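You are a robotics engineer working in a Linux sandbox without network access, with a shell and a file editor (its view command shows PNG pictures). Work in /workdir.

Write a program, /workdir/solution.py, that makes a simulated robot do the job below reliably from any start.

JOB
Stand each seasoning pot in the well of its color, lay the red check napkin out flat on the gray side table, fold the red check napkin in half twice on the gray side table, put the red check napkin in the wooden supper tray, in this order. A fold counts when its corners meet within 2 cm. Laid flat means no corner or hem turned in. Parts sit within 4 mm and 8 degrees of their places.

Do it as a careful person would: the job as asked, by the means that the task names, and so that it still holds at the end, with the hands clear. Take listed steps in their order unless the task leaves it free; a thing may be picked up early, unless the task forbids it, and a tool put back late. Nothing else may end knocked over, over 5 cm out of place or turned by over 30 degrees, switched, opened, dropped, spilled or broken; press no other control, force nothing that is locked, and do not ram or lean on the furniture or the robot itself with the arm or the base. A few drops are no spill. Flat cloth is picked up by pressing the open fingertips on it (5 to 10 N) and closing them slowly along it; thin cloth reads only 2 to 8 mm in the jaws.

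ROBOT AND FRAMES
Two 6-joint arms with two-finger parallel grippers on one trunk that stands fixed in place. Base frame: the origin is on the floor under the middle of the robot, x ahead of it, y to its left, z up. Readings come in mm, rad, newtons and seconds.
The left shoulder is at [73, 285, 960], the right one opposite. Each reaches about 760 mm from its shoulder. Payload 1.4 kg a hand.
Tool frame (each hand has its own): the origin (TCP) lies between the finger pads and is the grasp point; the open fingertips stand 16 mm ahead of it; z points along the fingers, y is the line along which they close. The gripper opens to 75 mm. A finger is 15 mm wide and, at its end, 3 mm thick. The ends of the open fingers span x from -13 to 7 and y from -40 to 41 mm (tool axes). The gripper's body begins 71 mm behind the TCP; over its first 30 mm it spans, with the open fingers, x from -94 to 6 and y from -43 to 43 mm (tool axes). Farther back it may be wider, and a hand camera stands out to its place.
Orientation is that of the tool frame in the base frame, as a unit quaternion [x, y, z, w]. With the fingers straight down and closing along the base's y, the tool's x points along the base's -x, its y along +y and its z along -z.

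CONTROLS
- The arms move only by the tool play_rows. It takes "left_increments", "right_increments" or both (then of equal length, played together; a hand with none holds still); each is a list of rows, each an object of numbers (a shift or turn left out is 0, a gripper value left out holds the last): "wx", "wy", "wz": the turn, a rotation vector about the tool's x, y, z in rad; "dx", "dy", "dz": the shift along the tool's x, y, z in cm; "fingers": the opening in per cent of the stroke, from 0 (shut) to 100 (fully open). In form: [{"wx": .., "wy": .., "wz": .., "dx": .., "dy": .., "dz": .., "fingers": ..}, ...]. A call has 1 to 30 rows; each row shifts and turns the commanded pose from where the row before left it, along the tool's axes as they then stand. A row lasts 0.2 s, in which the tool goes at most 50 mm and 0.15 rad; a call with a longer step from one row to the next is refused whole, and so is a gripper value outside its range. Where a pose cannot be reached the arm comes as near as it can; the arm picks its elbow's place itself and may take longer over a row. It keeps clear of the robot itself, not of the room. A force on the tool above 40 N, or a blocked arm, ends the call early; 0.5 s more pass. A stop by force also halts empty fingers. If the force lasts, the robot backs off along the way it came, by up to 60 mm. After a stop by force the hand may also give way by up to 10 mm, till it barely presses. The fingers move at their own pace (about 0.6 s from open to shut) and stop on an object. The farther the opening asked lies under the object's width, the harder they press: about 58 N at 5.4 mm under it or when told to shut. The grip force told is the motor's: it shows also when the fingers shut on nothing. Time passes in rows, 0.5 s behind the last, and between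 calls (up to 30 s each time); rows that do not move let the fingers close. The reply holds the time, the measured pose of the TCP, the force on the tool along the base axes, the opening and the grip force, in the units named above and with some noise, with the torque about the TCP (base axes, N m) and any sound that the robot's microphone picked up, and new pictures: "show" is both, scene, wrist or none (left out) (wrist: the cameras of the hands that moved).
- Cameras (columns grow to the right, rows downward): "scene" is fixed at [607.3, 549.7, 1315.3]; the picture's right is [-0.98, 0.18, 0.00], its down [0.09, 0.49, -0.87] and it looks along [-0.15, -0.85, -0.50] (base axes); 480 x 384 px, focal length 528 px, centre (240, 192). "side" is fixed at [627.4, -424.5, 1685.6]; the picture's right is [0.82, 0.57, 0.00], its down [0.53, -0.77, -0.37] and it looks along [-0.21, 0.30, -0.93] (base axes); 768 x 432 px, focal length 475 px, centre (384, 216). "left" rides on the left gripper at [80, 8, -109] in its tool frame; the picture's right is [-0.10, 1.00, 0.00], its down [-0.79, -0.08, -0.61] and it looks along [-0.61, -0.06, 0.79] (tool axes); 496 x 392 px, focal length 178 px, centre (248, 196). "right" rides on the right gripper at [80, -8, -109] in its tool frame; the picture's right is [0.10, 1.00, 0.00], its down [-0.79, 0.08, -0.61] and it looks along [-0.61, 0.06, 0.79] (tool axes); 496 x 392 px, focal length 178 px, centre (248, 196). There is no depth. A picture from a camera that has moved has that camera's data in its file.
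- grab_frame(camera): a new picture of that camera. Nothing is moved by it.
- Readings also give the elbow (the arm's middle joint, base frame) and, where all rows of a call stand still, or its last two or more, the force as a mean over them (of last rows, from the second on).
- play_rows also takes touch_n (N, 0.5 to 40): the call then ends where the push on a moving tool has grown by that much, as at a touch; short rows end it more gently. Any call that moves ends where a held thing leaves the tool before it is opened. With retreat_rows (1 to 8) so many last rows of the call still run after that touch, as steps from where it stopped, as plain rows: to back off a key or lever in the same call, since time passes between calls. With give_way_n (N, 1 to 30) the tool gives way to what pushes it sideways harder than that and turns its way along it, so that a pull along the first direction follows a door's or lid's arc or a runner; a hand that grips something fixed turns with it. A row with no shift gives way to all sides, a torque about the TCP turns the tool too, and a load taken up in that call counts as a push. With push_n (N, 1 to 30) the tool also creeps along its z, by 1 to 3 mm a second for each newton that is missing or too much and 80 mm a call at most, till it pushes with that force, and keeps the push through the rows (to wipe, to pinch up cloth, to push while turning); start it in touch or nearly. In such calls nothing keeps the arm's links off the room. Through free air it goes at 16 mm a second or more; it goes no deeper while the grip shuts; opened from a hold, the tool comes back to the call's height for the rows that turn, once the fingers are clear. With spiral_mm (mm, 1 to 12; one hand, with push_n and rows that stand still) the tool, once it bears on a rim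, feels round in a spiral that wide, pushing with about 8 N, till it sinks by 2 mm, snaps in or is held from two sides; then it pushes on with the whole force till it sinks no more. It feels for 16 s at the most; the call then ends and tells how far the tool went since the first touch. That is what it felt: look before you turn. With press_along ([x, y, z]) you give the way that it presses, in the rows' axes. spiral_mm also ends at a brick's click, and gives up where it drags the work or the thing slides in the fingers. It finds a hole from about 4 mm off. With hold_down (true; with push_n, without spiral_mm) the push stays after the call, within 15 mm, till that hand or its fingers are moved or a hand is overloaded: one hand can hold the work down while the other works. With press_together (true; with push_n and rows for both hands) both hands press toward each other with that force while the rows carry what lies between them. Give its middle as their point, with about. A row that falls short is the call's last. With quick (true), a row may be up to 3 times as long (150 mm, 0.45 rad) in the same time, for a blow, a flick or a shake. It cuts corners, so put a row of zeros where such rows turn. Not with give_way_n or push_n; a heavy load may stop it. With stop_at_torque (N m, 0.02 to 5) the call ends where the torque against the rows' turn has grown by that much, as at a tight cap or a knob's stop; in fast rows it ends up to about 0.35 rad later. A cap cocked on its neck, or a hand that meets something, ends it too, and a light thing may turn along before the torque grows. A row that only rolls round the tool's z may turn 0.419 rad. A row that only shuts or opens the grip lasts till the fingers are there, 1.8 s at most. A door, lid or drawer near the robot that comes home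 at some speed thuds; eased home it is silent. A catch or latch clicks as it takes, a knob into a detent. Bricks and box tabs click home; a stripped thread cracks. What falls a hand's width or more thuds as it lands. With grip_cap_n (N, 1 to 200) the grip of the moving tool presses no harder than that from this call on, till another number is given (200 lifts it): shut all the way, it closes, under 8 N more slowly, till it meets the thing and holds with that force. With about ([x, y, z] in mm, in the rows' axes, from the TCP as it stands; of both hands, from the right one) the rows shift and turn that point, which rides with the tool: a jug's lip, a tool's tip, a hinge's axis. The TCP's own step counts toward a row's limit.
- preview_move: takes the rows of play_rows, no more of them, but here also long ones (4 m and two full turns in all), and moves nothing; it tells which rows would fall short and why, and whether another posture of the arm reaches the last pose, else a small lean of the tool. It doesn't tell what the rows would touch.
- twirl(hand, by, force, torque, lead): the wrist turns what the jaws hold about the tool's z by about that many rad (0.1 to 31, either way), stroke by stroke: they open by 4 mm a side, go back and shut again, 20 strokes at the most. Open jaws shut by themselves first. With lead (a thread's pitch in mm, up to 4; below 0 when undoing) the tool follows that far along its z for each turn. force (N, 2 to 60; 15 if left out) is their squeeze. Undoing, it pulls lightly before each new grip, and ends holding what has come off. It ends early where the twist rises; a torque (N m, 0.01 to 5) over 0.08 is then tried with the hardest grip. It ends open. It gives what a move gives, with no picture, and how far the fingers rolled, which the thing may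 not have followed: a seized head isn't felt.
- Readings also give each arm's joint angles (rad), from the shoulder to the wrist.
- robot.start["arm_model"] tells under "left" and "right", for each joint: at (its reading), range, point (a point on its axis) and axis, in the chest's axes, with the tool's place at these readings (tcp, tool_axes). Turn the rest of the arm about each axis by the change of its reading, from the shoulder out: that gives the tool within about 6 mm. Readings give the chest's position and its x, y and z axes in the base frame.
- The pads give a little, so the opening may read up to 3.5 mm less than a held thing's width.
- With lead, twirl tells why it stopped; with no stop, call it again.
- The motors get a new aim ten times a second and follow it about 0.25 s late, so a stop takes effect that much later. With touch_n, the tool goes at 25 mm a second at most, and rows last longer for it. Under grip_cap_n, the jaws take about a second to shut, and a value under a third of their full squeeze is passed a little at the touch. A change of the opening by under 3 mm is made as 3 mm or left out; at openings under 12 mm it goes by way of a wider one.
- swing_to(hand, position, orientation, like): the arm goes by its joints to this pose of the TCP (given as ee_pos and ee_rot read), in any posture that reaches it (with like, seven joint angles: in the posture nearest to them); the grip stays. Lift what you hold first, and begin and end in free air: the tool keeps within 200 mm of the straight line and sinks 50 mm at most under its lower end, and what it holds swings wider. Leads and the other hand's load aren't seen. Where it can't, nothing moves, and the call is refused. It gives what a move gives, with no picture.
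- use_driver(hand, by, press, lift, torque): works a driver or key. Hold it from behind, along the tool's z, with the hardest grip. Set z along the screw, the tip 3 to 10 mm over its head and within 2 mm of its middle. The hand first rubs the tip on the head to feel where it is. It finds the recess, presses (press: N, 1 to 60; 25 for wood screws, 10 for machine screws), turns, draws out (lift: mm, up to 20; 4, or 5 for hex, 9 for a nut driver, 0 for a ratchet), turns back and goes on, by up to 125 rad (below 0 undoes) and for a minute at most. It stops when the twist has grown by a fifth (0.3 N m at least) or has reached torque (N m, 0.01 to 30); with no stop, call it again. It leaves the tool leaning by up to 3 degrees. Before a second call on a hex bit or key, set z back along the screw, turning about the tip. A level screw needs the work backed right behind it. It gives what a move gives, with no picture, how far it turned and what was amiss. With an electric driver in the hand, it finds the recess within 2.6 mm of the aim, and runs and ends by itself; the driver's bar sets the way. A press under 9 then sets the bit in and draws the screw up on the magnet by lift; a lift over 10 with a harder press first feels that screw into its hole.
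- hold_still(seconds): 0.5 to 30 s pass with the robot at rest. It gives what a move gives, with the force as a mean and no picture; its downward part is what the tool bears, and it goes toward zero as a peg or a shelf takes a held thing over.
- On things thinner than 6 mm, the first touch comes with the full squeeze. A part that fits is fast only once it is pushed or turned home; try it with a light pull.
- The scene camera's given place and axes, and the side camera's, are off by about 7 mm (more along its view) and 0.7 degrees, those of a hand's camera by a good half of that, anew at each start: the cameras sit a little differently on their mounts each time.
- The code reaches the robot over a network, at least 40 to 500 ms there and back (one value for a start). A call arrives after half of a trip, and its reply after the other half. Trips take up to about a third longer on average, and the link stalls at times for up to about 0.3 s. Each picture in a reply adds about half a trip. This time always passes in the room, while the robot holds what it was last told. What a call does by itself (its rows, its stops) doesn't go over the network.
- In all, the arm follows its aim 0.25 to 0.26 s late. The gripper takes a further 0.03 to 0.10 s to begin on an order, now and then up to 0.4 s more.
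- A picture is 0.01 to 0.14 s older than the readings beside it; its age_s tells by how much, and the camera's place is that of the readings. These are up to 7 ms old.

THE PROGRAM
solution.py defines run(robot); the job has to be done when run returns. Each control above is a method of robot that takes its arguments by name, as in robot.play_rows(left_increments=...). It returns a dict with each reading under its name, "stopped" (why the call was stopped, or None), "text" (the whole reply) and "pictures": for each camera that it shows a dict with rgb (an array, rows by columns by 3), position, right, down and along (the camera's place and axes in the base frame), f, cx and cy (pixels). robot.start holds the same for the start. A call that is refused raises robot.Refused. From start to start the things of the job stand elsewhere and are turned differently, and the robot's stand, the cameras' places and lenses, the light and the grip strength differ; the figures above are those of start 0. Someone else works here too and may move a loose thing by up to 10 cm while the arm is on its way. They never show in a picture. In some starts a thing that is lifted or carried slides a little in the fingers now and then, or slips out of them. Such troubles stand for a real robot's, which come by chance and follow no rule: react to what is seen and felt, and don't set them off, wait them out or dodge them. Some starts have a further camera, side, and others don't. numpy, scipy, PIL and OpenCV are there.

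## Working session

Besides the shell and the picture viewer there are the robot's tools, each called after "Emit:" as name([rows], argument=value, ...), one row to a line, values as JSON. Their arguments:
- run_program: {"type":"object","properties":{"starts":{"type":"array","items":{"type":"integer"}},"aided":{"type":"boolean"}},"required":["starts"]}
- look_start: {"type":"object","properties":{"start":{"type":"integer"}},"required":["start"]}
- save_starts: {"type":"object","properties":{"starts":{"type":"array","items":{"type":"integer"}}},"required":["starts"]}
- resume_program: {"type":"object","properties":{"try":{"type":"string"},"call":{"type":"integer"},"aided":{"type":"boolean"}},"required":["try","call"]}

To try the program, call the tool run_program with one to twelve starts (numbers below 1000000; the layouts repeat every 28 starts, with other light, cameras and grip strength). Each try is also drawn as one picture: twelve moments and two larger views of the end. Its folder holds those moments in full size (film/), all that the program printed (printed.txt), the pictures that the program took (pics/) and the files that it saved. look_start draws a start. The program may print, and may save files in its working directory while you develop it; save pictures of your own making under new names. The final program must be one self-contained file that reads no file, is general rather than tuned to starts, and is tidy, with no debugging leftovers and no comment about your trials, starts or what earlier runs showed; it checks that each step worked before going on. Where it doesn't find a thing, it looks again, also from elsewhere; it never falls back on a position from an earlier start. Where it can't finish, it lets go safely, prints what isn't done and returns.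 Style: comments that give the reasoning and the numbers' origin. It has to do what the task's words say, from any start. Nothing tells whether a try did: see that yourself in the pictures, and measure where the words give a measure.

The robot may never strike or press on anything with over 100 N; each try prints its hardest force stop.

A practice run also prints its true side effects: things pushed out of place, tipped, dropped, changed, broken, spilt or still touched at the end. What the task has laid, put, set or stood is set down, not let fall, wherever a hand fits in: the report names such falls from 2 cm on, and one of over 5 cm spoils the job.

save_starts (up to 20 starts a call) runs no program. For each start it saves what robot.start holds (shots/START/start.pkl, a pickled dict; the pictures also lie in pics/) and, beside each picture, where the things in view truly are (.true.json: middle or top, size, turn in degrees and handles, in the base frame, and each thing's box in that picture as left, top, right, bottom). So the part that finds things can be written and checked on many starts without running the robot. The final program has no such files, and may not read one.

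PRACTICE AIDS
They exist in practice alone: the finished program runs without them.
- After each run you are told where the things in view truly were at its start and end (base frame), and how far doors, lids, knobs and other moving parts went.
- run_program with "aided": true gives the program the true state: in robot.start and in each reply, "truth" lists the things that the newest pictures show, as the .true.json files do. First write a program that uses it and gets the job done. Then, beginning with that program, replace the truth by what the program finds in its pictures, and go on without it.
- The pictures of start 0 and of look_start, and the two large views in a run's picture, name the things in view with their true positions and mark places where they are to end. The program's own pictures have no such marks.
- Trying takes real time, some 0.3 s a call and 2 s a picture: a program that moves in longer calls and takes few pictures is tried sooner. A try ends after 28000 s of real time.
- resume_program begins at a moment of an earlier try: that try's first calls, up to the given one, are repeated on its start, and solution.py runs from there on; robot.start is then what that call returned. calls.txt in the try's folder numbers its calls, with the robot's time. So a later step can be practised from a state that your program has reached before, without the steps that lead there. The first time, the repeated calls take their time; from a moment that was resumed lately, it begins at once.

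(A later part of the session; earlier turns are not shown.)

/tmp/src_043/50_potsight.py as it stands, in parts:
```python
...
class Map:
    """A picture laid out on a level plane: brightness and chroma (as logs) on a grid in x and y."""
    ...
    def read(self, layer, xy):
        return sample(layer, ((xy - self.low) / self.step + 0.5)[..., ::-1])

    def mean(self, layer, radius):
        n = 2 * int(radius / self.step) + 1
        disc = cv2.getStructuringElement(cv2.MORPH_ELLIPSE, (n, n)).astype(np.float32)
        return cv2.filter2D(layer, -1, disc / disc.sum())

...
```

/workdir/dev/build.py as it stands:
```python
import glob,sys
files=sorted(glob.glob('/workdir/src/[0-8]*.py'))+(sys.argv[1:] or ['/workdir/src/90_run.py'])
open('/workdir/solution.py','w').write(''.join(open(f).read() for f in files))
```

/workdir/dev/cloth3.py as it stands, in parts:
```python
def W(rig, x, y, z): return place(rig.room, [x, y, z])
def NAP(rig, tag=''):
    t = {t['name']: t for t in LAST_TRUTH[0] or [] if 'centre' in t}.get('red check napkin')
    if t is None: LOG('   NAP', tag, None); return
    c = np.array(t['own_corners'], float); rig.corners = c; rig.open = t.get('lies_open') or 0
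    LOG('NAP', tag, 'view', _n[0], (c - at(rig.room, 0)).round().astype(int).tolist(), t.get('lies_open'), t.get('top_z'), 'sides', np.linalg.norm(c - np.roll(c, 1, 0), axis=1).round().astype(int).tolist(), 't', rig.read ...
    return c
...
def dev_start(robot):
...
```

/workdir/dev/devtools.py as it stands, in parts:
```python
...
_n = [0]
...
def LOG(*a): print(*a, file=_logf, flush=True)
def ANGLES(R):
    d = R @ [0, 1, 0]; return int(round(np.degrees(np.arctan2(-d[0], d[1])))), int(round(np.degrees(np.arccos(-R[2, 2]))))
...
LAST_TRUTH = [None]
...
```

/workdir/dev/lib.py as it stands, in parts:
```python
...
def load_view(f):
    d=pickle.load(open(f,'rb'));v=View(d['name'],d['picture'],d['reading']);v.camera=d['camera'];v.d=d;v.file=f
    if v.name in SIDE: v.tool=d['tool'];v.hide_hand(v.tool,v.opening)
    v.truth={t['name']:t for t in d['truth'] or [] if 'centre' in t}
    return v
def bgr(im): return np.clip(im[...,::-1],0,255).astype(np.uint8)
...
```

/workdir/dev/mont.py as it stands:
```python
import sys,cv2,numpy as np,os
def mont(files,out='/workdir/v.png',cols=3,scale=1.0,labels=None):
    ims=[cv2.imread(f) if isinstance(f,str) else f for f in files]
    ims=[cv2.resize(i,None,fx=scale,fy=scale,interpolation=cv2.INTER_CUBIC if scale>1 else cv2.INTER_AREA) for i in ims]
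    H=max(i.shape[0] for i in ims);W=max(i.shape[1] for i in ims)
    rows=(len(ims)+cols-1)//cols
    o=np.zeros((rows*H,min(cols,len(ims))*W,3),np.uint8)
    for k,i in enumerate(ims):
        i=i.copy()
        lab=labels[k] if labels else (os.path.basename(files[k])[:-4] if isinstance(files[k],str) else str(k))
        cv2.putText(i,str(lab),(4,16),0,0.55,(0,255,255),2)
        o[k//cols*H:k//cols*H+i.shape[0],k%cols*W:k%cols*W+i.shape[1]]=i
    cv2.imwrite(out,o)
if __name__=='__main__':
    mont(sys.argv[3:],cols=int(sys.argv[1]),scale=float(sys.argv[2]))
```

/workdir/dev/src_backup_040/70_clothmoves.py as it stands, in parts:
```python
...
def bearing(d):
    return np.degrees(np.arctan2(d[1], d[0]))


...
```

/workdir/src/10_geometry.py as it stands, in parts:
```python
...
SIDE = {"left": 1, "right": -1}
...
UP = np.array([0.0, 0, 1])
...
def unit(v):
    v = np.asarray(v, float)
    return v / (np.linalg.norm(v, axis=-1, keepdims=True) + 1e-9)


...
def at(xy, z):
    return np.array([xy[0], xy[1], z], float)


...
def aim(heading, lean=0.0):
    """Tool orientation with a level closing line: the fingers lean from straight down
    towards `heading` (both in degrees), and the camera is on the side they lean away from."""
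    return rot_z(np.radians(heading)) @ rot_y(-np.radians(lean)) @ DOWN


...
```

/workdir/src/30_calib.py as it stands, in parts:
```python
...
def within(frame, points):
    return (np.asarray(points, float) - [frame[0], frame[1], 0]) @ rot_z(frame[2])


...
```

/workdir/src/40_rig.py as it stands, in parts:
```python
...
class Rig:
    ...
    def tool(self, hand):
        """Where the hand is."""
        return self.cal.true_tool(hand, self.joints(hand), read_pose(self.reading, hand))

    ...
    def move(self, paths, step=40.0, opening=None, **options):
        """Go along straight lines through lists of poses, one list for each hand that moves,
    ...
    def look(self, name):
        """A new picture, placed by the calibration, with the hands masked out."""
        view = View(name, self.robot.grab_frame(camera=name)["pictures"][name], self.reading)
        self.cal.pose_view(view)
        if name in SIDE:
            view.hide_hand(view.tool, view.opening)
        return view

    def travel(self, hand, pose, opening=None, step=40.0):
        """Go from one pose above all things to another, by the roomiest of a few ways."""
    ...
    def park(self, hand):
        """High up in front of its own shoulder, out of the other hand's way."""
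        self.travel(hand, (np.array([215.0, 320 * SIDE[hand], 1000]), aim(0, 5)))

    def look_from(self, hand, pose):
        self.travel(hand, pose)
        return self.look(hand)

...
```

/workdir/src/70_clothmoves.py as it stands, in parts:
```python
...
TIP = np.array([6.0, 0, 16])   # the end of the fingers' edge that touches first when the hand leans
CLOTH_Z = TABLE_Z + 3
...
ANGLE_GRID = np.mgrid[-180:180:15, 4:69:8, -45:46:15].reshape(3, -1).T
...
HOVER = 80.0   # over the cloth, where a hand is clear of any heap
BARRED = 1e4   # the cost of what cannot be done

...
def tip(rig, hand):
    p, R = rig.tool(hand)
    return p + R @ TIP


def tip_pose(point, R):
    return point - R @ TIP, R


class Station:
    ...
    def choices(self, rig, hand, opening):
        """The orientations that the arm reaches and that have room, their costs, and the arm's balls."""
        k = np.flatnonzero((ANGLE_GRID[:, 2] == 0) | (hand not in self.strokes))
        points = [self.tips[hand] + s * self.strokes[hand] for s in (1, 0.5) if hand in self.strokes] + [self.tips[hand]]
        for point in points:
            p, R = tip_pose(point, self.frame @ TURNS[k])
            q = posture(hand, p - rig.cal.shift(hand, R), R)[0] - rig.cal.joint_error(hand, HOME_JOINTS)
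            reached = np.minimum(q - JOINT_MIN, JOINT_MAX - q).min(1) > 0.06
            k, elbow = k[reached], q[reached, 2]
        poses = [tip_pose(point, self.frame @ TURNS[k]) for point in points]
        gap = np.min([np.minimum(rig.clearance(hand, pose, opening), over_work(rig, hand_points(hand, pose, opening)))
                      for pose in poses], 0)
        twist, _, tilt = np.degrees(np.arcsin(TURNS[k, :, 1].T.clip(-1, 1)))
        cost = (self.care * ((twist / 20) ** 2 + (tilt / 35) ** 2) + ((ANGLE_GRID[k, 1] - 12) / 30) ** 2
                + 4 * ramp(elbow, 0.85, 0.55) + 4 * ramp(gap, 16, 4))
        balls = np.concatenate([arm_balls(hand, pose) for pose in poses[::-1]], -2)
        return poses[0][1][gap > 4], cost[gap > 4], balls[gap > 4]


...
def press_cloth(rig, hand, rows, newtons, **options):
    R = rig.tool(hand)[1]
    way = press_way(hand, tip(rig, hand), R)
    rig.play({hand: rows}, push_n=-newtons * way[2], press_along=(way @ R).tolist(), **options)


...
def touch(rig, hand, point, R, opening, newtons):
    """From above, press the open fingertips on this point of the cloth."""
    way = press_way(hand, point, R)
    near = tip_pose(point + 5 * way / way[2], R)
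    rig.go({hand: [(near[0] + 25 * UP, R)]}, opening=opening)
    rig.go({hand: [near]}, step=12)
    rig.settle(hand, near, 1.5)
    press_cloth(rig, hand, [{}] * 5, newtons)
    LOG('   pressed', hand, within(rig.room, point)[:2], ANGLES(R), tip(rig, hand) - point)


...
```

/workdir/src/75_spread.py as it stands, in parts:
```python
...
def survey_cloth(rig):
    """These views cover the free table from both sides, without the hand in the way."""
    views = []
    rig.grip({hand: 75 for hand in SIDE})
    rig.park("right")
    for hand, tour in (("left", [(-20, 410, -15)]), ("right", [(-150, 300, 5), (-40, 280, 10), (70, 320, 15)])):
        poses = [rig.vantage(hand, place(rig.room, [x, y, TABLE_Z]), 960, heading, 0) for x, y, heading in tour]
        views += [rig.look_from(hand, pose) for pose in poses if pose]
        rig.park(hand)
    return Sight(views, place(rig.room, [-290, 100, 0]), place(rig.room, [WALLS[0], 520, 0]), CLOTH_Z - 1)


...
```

View /workdir/v.png

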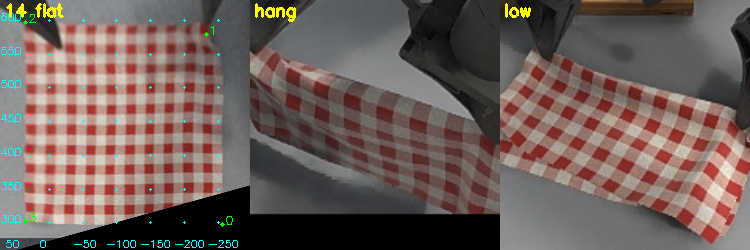

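```bash
cd /workdir && python3 - <<'E'
def sub(f,a,b):
    s=open(f).read();assert s.count(a)==1,(f,a,s.count(a));open(f,'w').write(s.replace(a,b))
sub('src/70_clothmoves.py','''    LOG('   pressed', hand, within(rig.room, point)[:2], ANGLES(R), tip(rig, hand) - point)
''','''    # The soft wrist comes to rest askew, and a finger that bears harder would drag the cloth from under the other.
    tilts = []
    for _ in range(4):
        R = rig.tool(hand)[1]
        tilt = np.arcsin(R[2, 1]) - np.radians(TEST_TILT[0])
        tilts.append(np.degrees(tilt))
        if abs(tilt) < np.radians(0.25):
            break
        turn = -tilt * np.cross(R[:, 1], UP) @ R
        press_cloth(rig, hand, [dict(zip(("wx", "wy", "wz"), turn.clip(-0.08, 0.08))), {}], newtons, about=TIP.tolist())
    LOG('   pressed', hand, within(rig.room, point)[:2], ANGLES(R), tip(rig, hand) - point, 'tilts', np.array(tilts), rig.reading[hand + '_moment'])
''')
sub('src/70_clothmoves.py','BARRED = 1e4 ','TEST_TILT = [0]\nBARRED = 1e4 ')
sub('src/70_clothmoves.py',"k = np.flatnonzero((ANGLE_GRID[:, 2] == 0) | (hand not in self.strokes))","k = np.flatnonzero((ANGLE_GRID[:, 2] == 0) & (ANGLE_GRID[:, 1] > 10) | (hand not in self.strokes))")
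sub('src/75_spread.py','''    rig.park("right")
    for hand, tour''','''    rig.park_both()
    for hand, tour''')
sub('src/40_rig.py','''    def look_from(self''','''    def park_both(self):
        """The hand that is nearer to the trunk may be in the other one's way."""
        first, second = sorted(SIDE, key=lambda hand: self.tool(hand)[0][0])
        try:
            self.park(first)
        except Trouble:
            first, second = second, first
            self.park(first)
        self.park(second)

    def look_from(self''')
E
cat > dev/e23.py <<'E'
CAL_RUN = '042'
def corners(rig):
    rig.look('scene'); t = {t['name']: t for t in LAST_TRUTH[0] or [] if 'centre' in t}['red check napkin']
    return np.array(t['own_corners'], float) + [3, 0, 0]
def trial(rig, hand, frac, heading, lean, opening, newtons, tilt):
    C = corners(rig); k = np.argsort(-SIDE[hand] * C[:, 1])[:2]; k = k[np.argsort(C[k, 0])]
    a, b = C[k]; d = unit(at(b - a, 0)); p = at(a + frac * (b - a), CLOTH_Z) - 28 * SIDE[hand] * np.cross(UP, d)
    R = aim(bearing(d) + heading, lean); TEST_TILT[0] = tilt
    rig.travel(hand, tip_pose(p + 50 * UP, R), opening=opening)
    touch(rig, hand, p, R, opening, newtons); t0 = tip(rig, hand)
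    press_cloth(rig, hand, [{"fingers": min(f, 100)} for f in np.linspace(rig.opening(hand) / 0.75, 0, int(opening / 11) + 1)[1:]], newtons)
    D = corners(rig); m = (D - C)[k] @ d; slide = (tip(rig, hand) - t0) @ d
    line = f'{hand} h{heading} l{lean} o{opening} N{newtons} tilt {tilt * np.sign(R[:, 1] @ d):+.1f}: near {m[0]:.0f} far {m[1]:.0f} hand {slide:.1f} off {slide - m.mean():.1f} w {rig.opening(hand)}'
    LOG(line); print(line)
    press_cloth(rig, hand, [{"fingers": f} for f in np.linspace(0, (opening + 14) / 0.75, 6)[1:]], 6)
    rig.move({hand: [tip_pose(tip(rig, hand) + 50 * UP, R)]}, step=15)
def run(robot):
    rig = dev_start(robot); rig.park_both()
    for hand in SIDE:
        for frac, heading, lean, opening, newtons, tilt in [(.5, -90, 12, 44, 6, 0), (.3, -90, 12, 44, 6, 2), (.7, -90, 20, 44, 6, -2), (.4, -90, 12, 32, 6, 0), (.6, -90, 12, 44, 10, 0), (.25, -90, 12, 58, 6, 0)]:
            trial(rig, hand, frac, heading * SIDE[hand], lean, opening, newtons, tilt)
        rig.park(hand)
E
python3 dev/build.py dev/devtools.py dev/cloth3.py dev/e23.py
```

```text
(no output)
```

Emit:
resume_program(try="042_start14", call=200, aided=true)

```text
start 14: the program ran to its end; ended at 566 s after 134 calls; force stops 0; side effects: none; picture: runs/047_start14/film.png
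truly, at the start (base frame, mm): white seasoning pot middle [334.0, -475.0, 768.0], turned -69.0 degrees; black seasoning pot middle [338.0, -347.0, 768.0], turned -173.0 degrees; red seasoning pot middle [334.0, -549.0, 768.0], turned 158.0 degrees; green seasoning pot middle [379.0, -143.0, 768.0], turned 14.0 degrees; red check napkin middle [581.0, -80.0, 759.0], its own corners [[501.0, -68.0, 741.0], [528.0, -169.0, 741.0], [662.0, -115.0, 741.0], [571.0, 34.0, 765.0]], 28% lying open; gray side table top [485.0, 15.0, 740.0], turned -90.0 degrees; wooden supper tray top [557.0, -430.0, 745.0], turned -90.0 degrees; piston ring middle [420.0, 120.0, 744.0], turned -90.0 degrees; roll of ground lamb middle [510.0, 117.0, 777.0], turned -90.0 degrees; hand wheel middle [347.0, 235.0, 747.0], turned -90.0 degrees; piston middle [425.0, 205.0, 757.0], turned -90.0 degrees; wooden supper tray middle [530.0, -430.0, 752.0], turned -90.0 degrees; small ceramic coaster middle [510.0, 117.0, 743.0], turned 0.0 degrees; stuffer barrel middle [510.0, 199.0, 782.0], turned -90.0 degrees; stuffing nozzle middle [350.0, 332.0, 750.0], turned 0.0 degrees; stuffer base middle [473.0, 335.0, 820.0], turned -90.0 degrees
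truly, at the end (base frame, mm): white seasoning pot middle [419.0, -350.0, 774.0], turned -9.0 degrees; black seasoning pot middle [420.0, -403.0, 774.0], turned -173.0 degrees; red seasoning pot middle [418.0, -458.0, 774.0], turned -127.0 degrees; green seasoning pot middle [420.0, -511.0, 774.0], turned 14.0 degrees; red check napkin middle [438.0, -122.0, 744.0], its own corners [[357.0, -287.0, 741.0], [549.0, -230.0, 741.0], [565.0, 29.0, 741.0], [291.0, -5.0, 744.0]], 81% lying open; gray side table top [485.0, 15.0, 740.0], turned -90.0 degrees; wooden supper tray top [557.0, -430.0, 745.0], turned -90.0 degrees; stuffing nozzle middle [350.0, 332.0, 750.0], turned 0.0 degrees; spindle middle [355.0, 440.0, 784.0], turned 0.0 degrees; hand wheel middle [347.0, 235.0, 747.0], turned -90.0 degrees; spindle holder middle [355.0, 440.0, 755.0], turned -90.0 degrees; brass nut middle [333.0, 507.0, 747.0], turned 0.0 degrees; piston middle [425.0, 205.0, 757.0], turned -90.0 degrees; stuffer base middle [473.0, 335.0, 820.0], turned -90.0 degrees; post sleeve middle [390.0, 520.0, 752.0], turned -90.0 degrees; brass nut middle [333.0, 565.0, 747.0], turned 0.0 degrees
left h-90 l12 o44 N6 tilt +0.0: near 25 far -12 hand 0.6 off -5.8 w 1.8
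left h-90 l12 o44 N6 tilt +2.0: near 9 far -9 hand 0.7 off 0.9 w 2.1
left h-90 l20 o44 N6 tilt -2.0: near 0 far -22 hand 4.7 off 15.8 w 0.0
left h-90 l12 o32 N6 tilt +0.0: near 7 far -14 hand 1.3 off 5.0 w 1.8
left h-90 l12 o44 N10 tilt +0.0: near 2 far -20 hand 1.3 off 10.3 w 1.8
left h-90 l12 o58 N6 tilt +0.0: near 25 far 0 hand 1.9 off -10.5 w 2.4
right h90 l12 o44 N6 tilt -0.0: near 22 far -19 hand 2.6 off 1.4 w 2.1
right h90 l12 o44 N6 tilt -2.0: near 19 far -24 hand 4.6 off 7.1 w 1.8
right h90 l20 o44 N6 tilt +2.0: near -2 far -10 hand -1.9 off 4.3 w 2.1
right h90 l12 o32 N6 tilt -0.0: near 36 far 0 hand 3.2 off -14.6 w 1.8
right h90 l12 o44 N10 tilt -0.0: near 27 far 2 hand 2.7 off -11.8 w 2.1
right h90 l12 o58 N6 tilt -0.0: near 16 far 4 hand 4.8 off -4.8 w 3.0
```

```bash
cd /workdir; grep -v "^left\|^right" runs/047*/log.txt | cut -c1-200
```

```text
CLOTH
   pressed left [-81.5 438.2] (-91, 12) [-0.2 -0.3 -4.9] tilts [-0.1] [0.01, -0.22, 0.01]
   pressed left [-125.6  443.4] (-92, 12) [-1.2 -0.8 -4.1] tilts [-2.  -0.3 -0.2] [0.03, 0.21, 0.0]
   pressed left [-26.9 443. ] (-90, 20) [ 0.3  1.1 -4.7] tilts [ 2.1  0.3  0.3 -0. ] [-0.01, -0.16, 0.01]
   pressed left [-108.   440.9] (-91, 12) [ 1.1  0.7 -4.8] tilts [0.6 0.1] [-0.01, -0.02, 0.05]
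   pressed left [-58.7 442.3] (-90, 12) [-0.5 -0.4 -5.4] tilts [0.2] [0.06, 0.15, -0.01]
   pressed left [-154.5  445.2] (-89, 12) [-0.6  0.2 -4.5] tilts [-0.1] [0.01, -0.22, -0.02]
   pressed right [-95.  229.7] (92, 12) [ 0.8  0.3 -3.8] tilts [-0.] [0.0, -0.12, 0.0]
   pressed right [-152.1  219.4] (93, 12) [ 0.1 -0.  -3.5] tilts [-1.6 -0.2] [-0.01, -0.15, 0.0]
   pressed right [-61.7 220.4] (96, 20) [ 0.3 -0.4 -3.1] tilts [2.  0.3 0.1] [-0.06, 0.3, 0.0]
   pressed right [-138.3  215.8] (97, 12) [-0.2 -0.2 -4. ] tilts [ 0.3 -0.1] [0.02, -0.1, 0.0]
   pressed right [-89.6 217.9] (100, 12) [-0.4 -0.3 -4.1] tilts [0.4 0.2] [0.03, -0.24, 0.01]
   pressed right [-149.9  199.4] (103, 12) [-0.1  0.8 -3.1] tilts [0.1] [0.01, -0.05, 0.0]
```

```bash
cd /workdir && cat > dev/e23.py <<'E'
CAL_RUN = '042'
def trial(rig, hand, p, R, opening, newtons, tilt):
    TEST_TILT[0] = tilt
    touch(rig, hand, p, R, opening, newtons); rig.look(hand)
    press_cloth(rig, hand, [{"fingers": f / .75} for f in (opening - 6, opening - 12)], newtons)
    rig.look(hand); LOG('TRIAL', hand, newtons, tilt, _n[0], rig.reading[hand + '_moment'], rig.reading[hand + '_ft_force'])
    press_cloth(rig, hand, [{"fingers": f / .75} for f in (opening - 6, opening + 2)], newtons)
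    rig.move({hand: [tip_pose(tip(rig, hand) + 20 * UP, R)]}, step=15)
def run(robot):
    rig = dev_start(robot); rig.park_both()
    for hand, y in (('left', 425), ('right', 215)):
        R = aim(-90 * SIDE[hand], 12); p = W(rig, -85, y, CLOTH_Z)
        rig.travel(hand, tip_pose(p + 50 * UP, R), opening=44)
        for newtons in (5, 10):
            for tilt in (0, -1.2, 1.2, -2.4, 2.4): trial(rig, hand, p, R, 44, newtons, tilt)
        rig.park(hand)
    survey_cloth(rig); NAP(rig)
E
python3 dev/build.py dev/devtools.py dev/cloth3.py dev/e23.py
cat > dev/t34.py <<'E'
from lib import *
d=glob.glob(f'/workdir/runs/{sys.argv[1]}_*')[0];ims=[];lab=[]
def moved(a,b,p):
    A,B=[Map(v,p-30,p+30,742,.5) for v in (a,b)]
    t=A.features[36:-36,36:-36,1];m=A.seen[36:-36,36:-36];s=cv2.matchTemplate(B.features[10:-10,10:-10,1],t,cv2.TM_CCOEFF_NORMED)
    i=np.array(np.unravel_index(s.argmax(),s.shape));return (i-26)*.5,s.max()
for l in open(d+'/log.txt'):
    if l.startswith('TRIAL'):
        _,h,N,tilt,n=l.split()[:5];n=int(n);a,b=[load_view(f'{d}/views/{k:03d}_{h}.pkl') for k in (n-1,n)]
        p,R=a.tool;c=p+R@TIP;y=R[:,1];fw=unit(at(R[:,0],0))
        m=[moved(a,b,c+s*42*y+14*fw) for s in (-1,1)];hand=(b.tool[0]+b.tool[1]@TIP-c)@y
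        print(h,N,tilt,'cloth -y %.1f +y %.1f hand %.1f'%(m[0][0]@y[:2],m[1][0]@y[:2],hand),'op',a.opening,b.opening,'q %.2f %.2f'%(m[0][1],m[1][1]),l.split(None,5)[5].strip())
        if N=='10': ims.append(bgr(b.image[90:290,140:356]));lab.append(h+tilt)
mont(ims,cols=5,labels=lab)
E
```

```text
(no output)
```

Emit:
resume_program(try="042_start14", call=200, aided=true)

```text
start 14: the program ran to its end; ended at 589 s after 224 calls; force stops 0; side effects: none; picture: runs/048_start14/film.png
truly, at the start (base frame, mm): white seasoning pot middle [334.0, -475.0, 768.0], turned -69.0 degrees; black seasoning pot middle [338.0, -347.0, 768.0], turned -173.0 degrees; red seasoning pot middle [334.0, -549.0, 768.0], turned 158.0 degrees; green seasoning pot middle [379.0, -143.0, 768.0], turned 14.0 degrees; red check napkin middle [581.0, -80.0, 759.0], its own corners [[501.0, -68.0, 741.0], [528.0, -169.0, 741.0], [662.0, -115.0, 741.0], [571.0, 34.0, 765.0]], 28% lying open; gray side table top [485.0, 15.0, 740.0], turned -90.0 degrees; wooden supper tray top [557.0, -430.0, 745.0], turned -90.0 degrees; piston ring middle [420.0, 120.0, 744.0], turned -90.0 degrees; roll of ground lamb middle [510.0, 117.0, 777.0], turned -90.0 degrees; hand wheel middle [347.0, 235.0, 747.0], turned -90.0 degrees; piston middle [425.0, 205.0, 757.0], turned -90.0 degrees; wooden supper tray middle [530.0, -430.0, 752.0], turned -90.0 degrees; small ceramic coaster middle [510.0, 117.0, 743.0], turned 0.0 degrees; stuffer barrel middle [510.0, 199.0, 782.0], turned -90.0 degrees; stuffing nozzle middle [350.0, 332.0, 750.0], turned 0.0 degrees; stuffer base middle [473.0, 335.0, 820.0], turned -90.0 degrees
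truly, at the end (base frame, mm): white seasoning pot middle [419.0, -350.0, 774.0], turned -9.0 degrees; black seasoning pot middle [420.0, -403.0, 774.0], turned -173.0 degrees; red seasoning pot middle [418.0, -458.0, 774.0], turned -127.0 degrees; green seasoning pot middle [420.0, -511.0, 774.0], turned 14.0 degrees; red check napkin middle [451.0, -114.0, 742.0], its own corners [[311.0, -262.0, 741.0], [580.0, -236.0, 741.0], [599.0, 25.0, 745.0], [308.0, 30.0, 744.0]], 95% lying open; gray side table top [485.0, 15.0, 740.0], turned -90.0 degrees; wooden supper tray top [557.0, -430.0, 745.0], turned -90.0 degrees; stuffing nozzle middle [350.0, 332.0, 750.0], turned 0.0 degrees; spindle middle [355.0, 440.0, 784.0], turned 0.0 degrees; hand wheel middle [347.0, 235.0, 747.0], turned -90.0 degrees; spindle holder middle [355.0, 440.0, 755.0], turned -90.0 degrees; piston middle [425.0, 205.0, 757.0], turned -90.0 degrees; stuffer base middle [473.0, 335.0, 820.0], turned -90.0 degrees; piston ring middle [420.0, 120.0, 744.0], turned -90.0 degrees; stuffer barrel middle [510.0, 199.0, 782.0], turned -90.0 degrees; crossbar middle [443.0, 510.0, 746.0], turned -90.0 degrees
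```

```bash
cd /workdir/dev; python3 t34.py 048
```

```text
left 5 0 cloth -y 7.5 +y -3.5 hand 1.3 op 43.8 32.1 q 0.99 0.99 [0.04, -0.05, 0.01] [-2.3, 2.3, 5.7]
left 5 -1.2 cloth -y 2.5 +y -2.5 hand 2.1 op 42.9 31.8 q 0.98 0.99 [0.03, -0.15, 0.01] [-3.5, 1.1, 6.0]
left 5 1.2 cloth -y 4.0 +y 0.5 hand -1.3 op 42.6 32.1 q 1.00 0.99 [-0.01, 0.11, -0.01] [-1.7, 2.1, 6.2]
left 5 -2.4 cloth -y -0.5 +y -3.0 hand 1.2 op 42.9 31.8 q 1.00 1.00 [0.06, -0.13, 0.0] [0.0, -1.1, 8.1]
left 5 2.4 cloth -y 4.0 +y 0.5 hand -1.3 op 43.2 32.1 q 0.98 1.00 [-0.02, 0.09, -0.02] [-1.0, 1.0, 6.8]
left 10 0 cloth -y 7.0 +y -3.5 hand 1.0 op 42.9 30.3 q 0.95 0.99 [0.02, 0.04, 0.03] [-0.7, 0.3, 10.9]
left 10 -1.2 cloth -y 0.5 +y -2.0 hand 2.4 op 43.2 31.8 q 0.99 0.99 [0.03, -0.2, 0.02] [-2.2, 1.4, 11.3]
left 10 1.2 cloth -y 3.0 +y -1.5 hand -1.6 op 43.2 32.4 q 0.94 0.99 [0.02, 0.22, 0.0] [-2.0, 1.5, 11.0]
left 10 -2.4 cloth -y -0.5 +y -1.5 hand 2.7 op 43.2 31.8 q 1.00 1.00 [0.06, -0.24, 0.02] [-2.4, 1.4, 9.8]
left 10 2.4 cloth -y 3.5 +y -0.5 hand -1.6 op 42.6 31.8 q 1.00 1.00 [0.07, 0.28, -0.05] [1.5, -1.3, 13.2]
right 5 0 cloth -y 3.5 +y -1.0 hand -2.7 op 43.8 31.8 q 0.99 0.68 [-0.03, -0.07, -0.01] [0.4, 0.8, 7.2]
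right 5 -1.2 cloth -y 4.0 +y 13.0 hand 0.8 op 42.6 29.7 q 0.99 0.38 [-0.01, 0.11, -0.01] [0.3, -0.2, 4.9]
right 5 1.2 cloth -y 3.0 +y 0.0 hand -2.7 op 45.6 32.4 q 0.98 0.97 [-0.04, -0.13, -0.05] [-1.7, -0.4, 7.6]
right 5 -2.4 cloth -y 0.5 +y -3.5 hand 0.6 op 43.2 32.4 q 0.99 0.79 [0.0, 0.18, 0.0] [0.4, -0.3, 6.5]
right 5 2.4 cloth -y 3.0 +y 0.5 hand -2.0 op 43.2 32.1 q 0.98 0.97 [0.0, -0.11, 0.0] [-1.5, -0.7, 7.0]
right 10 0 cloth -y 2.0 +y -4.5 hand -2.5 op 42.9 31.8 q 0.99 0.74 [-0.02, 0.05, -0.01] [0.0, 0.7, 11.8]
right 10 -1.2 cloth -y 3.0 +y -0.5 hand 2.3 op 42.6 30.6 q 0.98 0.95 [-0.03, 0.27, -0.02] [1.1, 1.2, 11.4]
right 10 1.2 cloth -y 1.5 +y 0.0 hand -3.4 op 42.3 32.1 q 0.98 0.99 [-0.11, -0.19, 0.02] [0.8, 0.7, 13.0]
right 10 -2.4 cloth -y 3.0 +y -2.5 hand 1.7 op 43.5 31.5 q 0.98 0.95 [0.01, 0.22, 0.0] [-2.1, 0.3, 10.6]
right 10 2.4 cloth -y 2.0 +y 0.5 hand -2.5 op 42.3 32.1 q 0.98 0.97 [-0.03, -0.12, -0.04] [-1.7, 0.1, 10.1]
```

View /workdir/v.png

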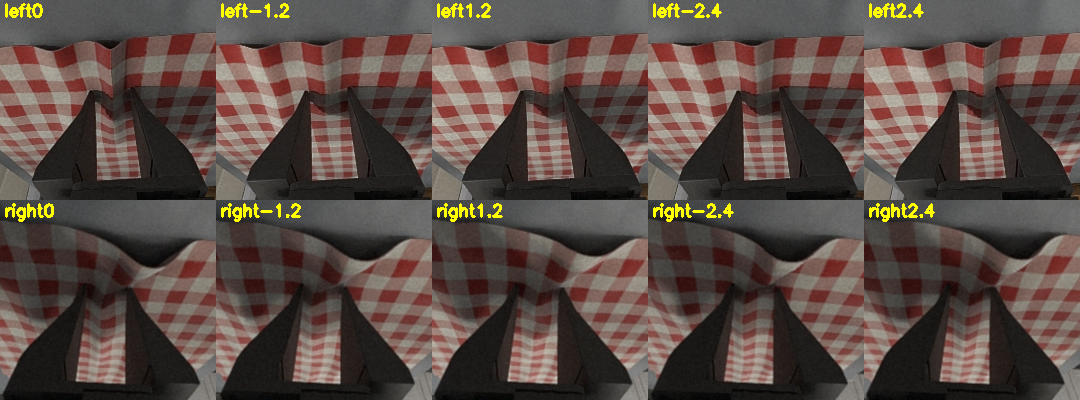

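```bash
cd /workdir; ls src dev | head -120; wc -l src/*.py
```

```text
dev:
base0.py
build.py
calfit.pkl
calfit.py
calmodel.py
caps.pkl
caps.py
caps2.pkl
cloth0.py
cloth1.py
cloth2.py
cloth3.py
devtools.py
e1.py
e10.py
e11.py
e12.py
e13.py
e14.py
e15.py
e16.py
e17.py
e18.py
e19.py
e2.py
e20.py
e21.py
e22.py
e23.py
e3.py
e4.py
e5.py
e6.py
e7.py
e8.py
e9.py
hang.py
heaps.py
kin.py
kin0.py
lat.py
lib.py
mont.py
obs.pkl
ov.py
pots0.py
pv.py
seq.py
specs
src_backup_040
states.py
surveys.pkl
t.py
t10.py
t11.py
t12.py
t13.py
t14.py
t15.py
t16.py
t17.py
t18.py
t19.py
t2.py
t20.py
t21.py
t22.py
t23.py
t24.py
t25.py
t26.py
t27.out
t27.py
t28.py
t29.py
t3.py
t30.py
t31.py
t32.py
t33.py
t34.py
t4.py
t5.py
t6.py
t7.py
t8.py
t9.py
vis0.py

src:
10_geometry.py
20_view.py
30_calib.py
40_rig.py
50_potsight.py
55_pots.py
60_clothsight.py
70_clothmoves.py
75_spread.py
80_fold.py
  195 src/10_geometry.py
  101 src/20_view.py
  232 src/30_calib.py
  240 src/40_rig.py
  167 src/50_potsight.py
  182 src/55_pots.py
  160 src/60_clothsight.py
  231 src/70_clothmoves.py
  240 src/75_spread.py
   99 src/80_fold.py
 1847 total
```

```bash
cd /workdir; cat src/40_rig.py
```

```text
# -------------------------------------------------------------------- motion
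def increments(poses):
    """The rows that lead from each of these poses to the next."""
    steps = [np.r_[R0.T @ (p1 - p0) / 10, rotvec(R0.T @ R1)] for (p0, R0), (p1, R1) in zip(poses, poses[1:])]
    return [dict(zip(("dx", "dy", "dz", "wx", "wy", "wz"), step.tolist())) for step in steps]


class Rig:
    """Both arms, commanded by true poses: (position, rotation) pairs in the base frame."""

    def __init__(self, robot):
        self.robot, self.reading = robot, robot.start
        self.command = {hand: read_pose(self.reading, hand) for hand in SIDE}
        self.touched = {}   # hand: its height when a stop or a push last shifted its command
        self.fixed = [name for name in robot.start["pictures"] if name not in SIDE]
        self.cal = Calibration(np.zeros(3), self.fixed + list(SIDE))
        self.room = None   # the tray's frame at the start, which tells where the walls are
        self.pots = {}   # colour: middle of the cap, for the pots that stand somewhere
        self.dice = np.random.default_rng(0)
        self.handled = None   # the colour of the pot that the fingers are meant to touch

    def joints(self, hand):
        return np.delete(self.reading[hand + "_joint angles"], 2)

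    def tool(self, hand):
        """Where the hand is."""
        return self.cal.true_tool(hand, self.joints(hand), read_pose(self.reading, hand))

    def goal(self, hand):
        """Where the hand was last told to be."""
        q = inverse(hand, *self.command[hand])
        return self.cal.true_tool(hand, self.joints(hand) if q is None else q, self.command[hand])

    def opening(self, hand):
        return self.reading[hand + "_gripper_width"]

    def clearance(self, hand, pose, opening=75.0, ignore=None, trunk=True):
        """The least gap between the hand and the trunk or the room, pots included and the table's top left out."""
        points = hand_points(hand, pose, opening)
        x, y, z = np.moveaxis(points, -1, 0)
        u, v, _ = np.moveaxis(within(self.room, points), -1, 0)
        gaps = [WALLS[0] - u, v - WALLS[1]] + trunk * [np.maximum(x - TRUNK_X, z - TRUNK_Z)]
        gaps += [np.max([front - u, right - v, z - top], 0) for front, right, top in NEIGHBOURS]
        gaps += [np.maximum(np.hypot(x - cap[0], y - cap[1]) - POT_RADIUS, z - cap[2] - CAP_RISE)
                 for colour, cap in self.pots.items() if colour != ignore]
        return np.min(gaps, (0, -1))

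    def slack(self, hand, pose):
        """How far (rad) the arm stays from its joints' limits in this pose; below 0 out of reach."""
        q = self.cal.read_joints(hand, pose)
        return -1.0 if q is None else min((q - JOINT_MIN).min(), (JOINT_MAX - q).min())

    def play(self, rows, **options):
        """Play rows for one or both hands; returns why they stopped early, or None."""
        self.reading = self.robot.play_rows(**{hand + "_increments": r for hand, r in rows.items()}, **options)
        lost = self.reading["stopped"] or "push_n" in options or "out of reach" in self.reading["text"]
        for hand in rows:
            p, R = self.command[hand]
            for row in rows[hand]:
                p = p + R @ [10 * row.get(k, 0) for k in ("dx", "dy", "dz")]
                R = R @ rot([row.get(k, 0) for k in ("wx", "wy", "wz")])
            self.command[hand] = p, R
            # A stop or a push shifts the command by an unknown amount. The reading stands in
            # for it, and does so well once the hand has come free of what it touched.
            height = self.tool(hand)[0][2]
            if lost or height > self.touched.get(hand, np.inf) + 8:
                self.command[hand] = read_pose(self.reading, hand)
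                self.touched[hand] = height if lost else np.inf
        return self.reading["stopped"]

    def told(self, hand, pose):
        """What to ask for so that the hand truly gets this pose."""
        q = self.cal.read_joints(hand, pose)
        if q is None:
            raise Trouble(f"the {hand} hand does not reach {pose[0].round()}")
        return forward(hand, q)[:2]

    def allows(self, paths):
        """Whether the robot itself finds that its arms get through these poses and past each other."""
        try:
            text = self.robot.preview_move(**{
                hand + "_increments": increments([self.command[hand]] + [self.told(hand, pose) for pose in poses])
                for hand, poses in paths.items()})["text"]
        except (Trouble, self.robot.Refused) as e:
            LOG('   PREVIEW refused', e)
            return False
        if 'every row' not in text: LOG('   PREVIEW', text[:200])
        return "other arm" not in text and all(float(mm) < 20 for mm in re.findall(r"short by ([\d.]+)", text))

    def move(self, paths, step=40.0, opening=None, **options):
        """Go along straight lines through lists of poses, one list for each hand that moves,
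        by `step` mm a row at the most. Returns why the move stopped early, or None."""
        paths = {hand: [self.goal(hand)] + poses for hand, poses in paths.items()}
        counts = np.max([[1 + int(max(np.linalg.norm(p1 - p0) / step, np.linalg.norm(rotvec(R0.T @ R1)) / min(0.13, step / 120)))
                          for (p0, R0), (p1, R1) in zip(poses, poses[1:])] for poses in paths.values()], 0)
        rows = {}
        for hand, poses in paths.items():
            fine = [between(a, b, (i + 1) / count) for a, b, count in zip(poses, poses[1:], counts) for i in range(count)]
            # The robot keeps clear of itself, but it does not know the room.
            stack = tuple(np.array(part) for part in zip(poses[0], *fine))
            gaps = self.clearance(hand, stack, self.opening(hand) if opening is None else opening, self.handled, trunk=False)
            if gaps.min() < min(0, gaps[0]) - 3:
                raise Trouble(f"the {hand} hand has no way to {poses[-1][0].round()}")
            rows[hand] = increments([self.command[hand]] + [self.told(hand, pose) for pose in fine])
            if opening is not None:
                rows[hand][0]["fingers"] = opening / 0.75
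        for first in range(0, counts.sum(), 30):
            if self.play({hand: r[first:first + 30] for hand, r in rows.items()}, **options):
                return self.reading["stopped"]
        return None

    def go(self, paths, **options):
        """A move through free air, where nothing should stop it."""
        stopped = self.move(paths, **options)
        if stopped:
            raise Trouble(stopped)

    def grip(self, openings, **options):
        self.play({hand: [{"fingers": mm / 0.75}] for hand, mm in openings.items()}, **options)

    def look(self, name):
        """A new picture, placed by the calibration, with the hands masked out."""
        view = View(name, self.robot.grab_frame(camera=name)["pictures"][name], self.reading)
        self.cal.pose_view(view)
        if name in SIDE:
            view.hide_hand(view.tool, view.opening)
        return view

    def travel(self, hand, pose, opening=None, step=40.0):
        """Go from one pose above all things to another, by the roomiest of a few ways."""
        start = self.goal(hand)
        floor = min(start[0][2], pose[0][2])
        hub = np.array([330.0, 240 * SIDE[hand], max(floor, 930)])
        out, back = [(p - 110 * outward(hand, p) + 20 * UP, R) for p, R in (start, pose)]
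        ways = [[pose], [(pose[0], start[1]), pose], [(start[0], pose[1]), pose], [back, pose], [out, pose],
                [out, back, pose], [(hub, start[1]), (hub, pose[1]), pose]]
        q0, q1 = inverse(hand, *start), inverse(hand, *pose)
        if q0 is not None and q1 is not None:
            arc = [forward(hand, q)[:2] for q in np.linspace(q0, q1, int(abs(q1 - q0).max() / 0.25) + 2)[1:-1]]
            ways.append([(at(p, max(p[2], floor)), R) for p, R in arc] + [pose])
        other = arm_balls(OTHER[hand], self.goal(OTHER[hand]))

        def gap(pose):
            return min(self.clearance(hand, pose, self.opening(hand)), gap_between(arm_balls(hand, pose), other) + 10)

        enough = min(20, gap(start) - 2, gap(pose) - 2)

        def room(way):
            poses = [between(a, b, t) for a, b in zip([start] + way, way) for t in np.linspace(0, 1, 4 + 12 // len(way))[1:]]
            if min(self.slack(hand, pose) for pose in poses) < 0:
                return -np.inf
            return min([enough] + [gap(pose) for pose in poses])

        rooms = [room(way) for way in ways]
        for k in np.argsort(-np.array(rooms), kind="stable"):
            # A way with ample room needs no second opinion.
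            if rooms[k] >= 20 or self.allows({hand: ways[k]}):
                return self.go({hand: ways[k]}, opening=opening, step=step)
        raise Trouble(f"the {hand} hand has no way to {pose[0].round()}")

    def settle(self, hand, pose, tolerance=0.8):
        """The soft joints come to rest a little off their command; move it until they don't."""
        for _ in range(3):
            miss = pose[0] - self.tool(hand)[0]
            if np.linalg.norm(miss) > tolerance:
                self.go({hand: [(self.goal(hand)[0] + miss, pose[1])]}, step=10)

    def rise(self, hands, mm, **options):
        self.go({hand: [(self.goal(hand)[0] + mm * UP, self.goal(hand)[1])] for hand in hands}, **options)

    def press(self, hand, rows, newtons, **options):
        """Press straight down, however the hand leans."""
        return self.play({hand: rows}, push_n=newtons, press_along=(-self.tool(hand)[1][2]).tolist(), **options)

    def park(self, hand):
        """High up in front of its own shoulder, out of the other hand's way."""
        self.travel(hand, (np.array([215.0, 320 * SIDE[hand], 1000]), aim(0, 5)))

    def park_both(self):
        """The hand that is nearer to the trunk may be in the other one's way."""
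        first, second = sorted(SIDE, key=lambda hand: self.tool(hand)[0][0])
        try:
            self.park(first)
        except Trouble:
            first, second = second, first
            self.park(first)
        self.park(second)

    def look_from(self, hand, pose):
        self.travel(hand, pose)
        return self.look(hand)

    def vantage(self, hand, target, height, heading, lean, tilt=0.0):
        """A pose with the TCP at `height` from which the camera sees `target` just above the
        fingertips. It leans further if the arm is too short, and stands further ahead if the trunk
        is in the way. None if there is no such pose."""
        for more, ahead in [(5 * k, 0) for k in range(9)] + [(0, 20 * k) for k in range(1, 8)]:
            R = aim(heading, lean + more) @ rot_x(np.radians(tilt))
            sight = R @ [-0.33, 0, 0.94]
            camera = R @ [80, 0, -109]
            p = target + sight * (height + camera[2] - target[2]) / sight[2] - camera + [ahead, 0, 0]
            if self.slack(hand, (p, R)) > 0.1 and self.clearance(hand, (p, R)) > 25:
                return p, R
        return None

    def calibrate(self):
        """Find the tray, then look at it with each hand from several sides. Returns the pictures."""
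        views = [View(name, picture, self.reading) for name, picture in self.robot.start["pictures"].items()]
        tray = find_tray(views)
        if tray is None:
            raise Trouble("the tray is not to be seen")
        self.cal.state[:3] = tray
        for view in views:
            if view.name in self.fixed:
                self.cal.see_tray(view, rough=True)
        self.room = self.cal.tray.copy()
        self.park("left")
        tours = {"right": [(-110, 0, 960, 0, 10, 0), (-90, 30, 900, -40, 5, 10), (-100, 60, 940, -30, 15, -10),
                           (-140, 20, 880, 15, 0, -8), (-80, 90, 960, 10, 15, 12)],
                 "left": [(-70, 60, 960, -70, 30, 0), (-90, 60, 900, -45, 35, 12), (-60, 80, 920, -90, 30, -15),
                          (-60, 70, 990, -60, 40, 0), (-70, 90, 880, -65, 25, 5)]}
        seen = []
        for hand, tour in tours.items():
            poses = [self.vantage(hand, place(self.cal.tray, [x, y, 750]), *angles) for x, y, *angles in tour]
            views = [self.look_from(hand, pose) for pose in poses if pose]
            self.cal.see_fingertips(views)
            fits = 0
            for view in views + views[:2]:
                view.free[:] = 1
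                self.cal.pose_view(view)
                view.hide_hand(view.tool, view.opening)
                fits += self.cal.see_tray(view, rough=fits < 2)
            if fits < 2:
                raise Trouble(f"the {hand} hand's camera does not find the tray")
            self.park(hand)
            seen += views
        self.room = self.cal.tray.copy()
        return seen
```

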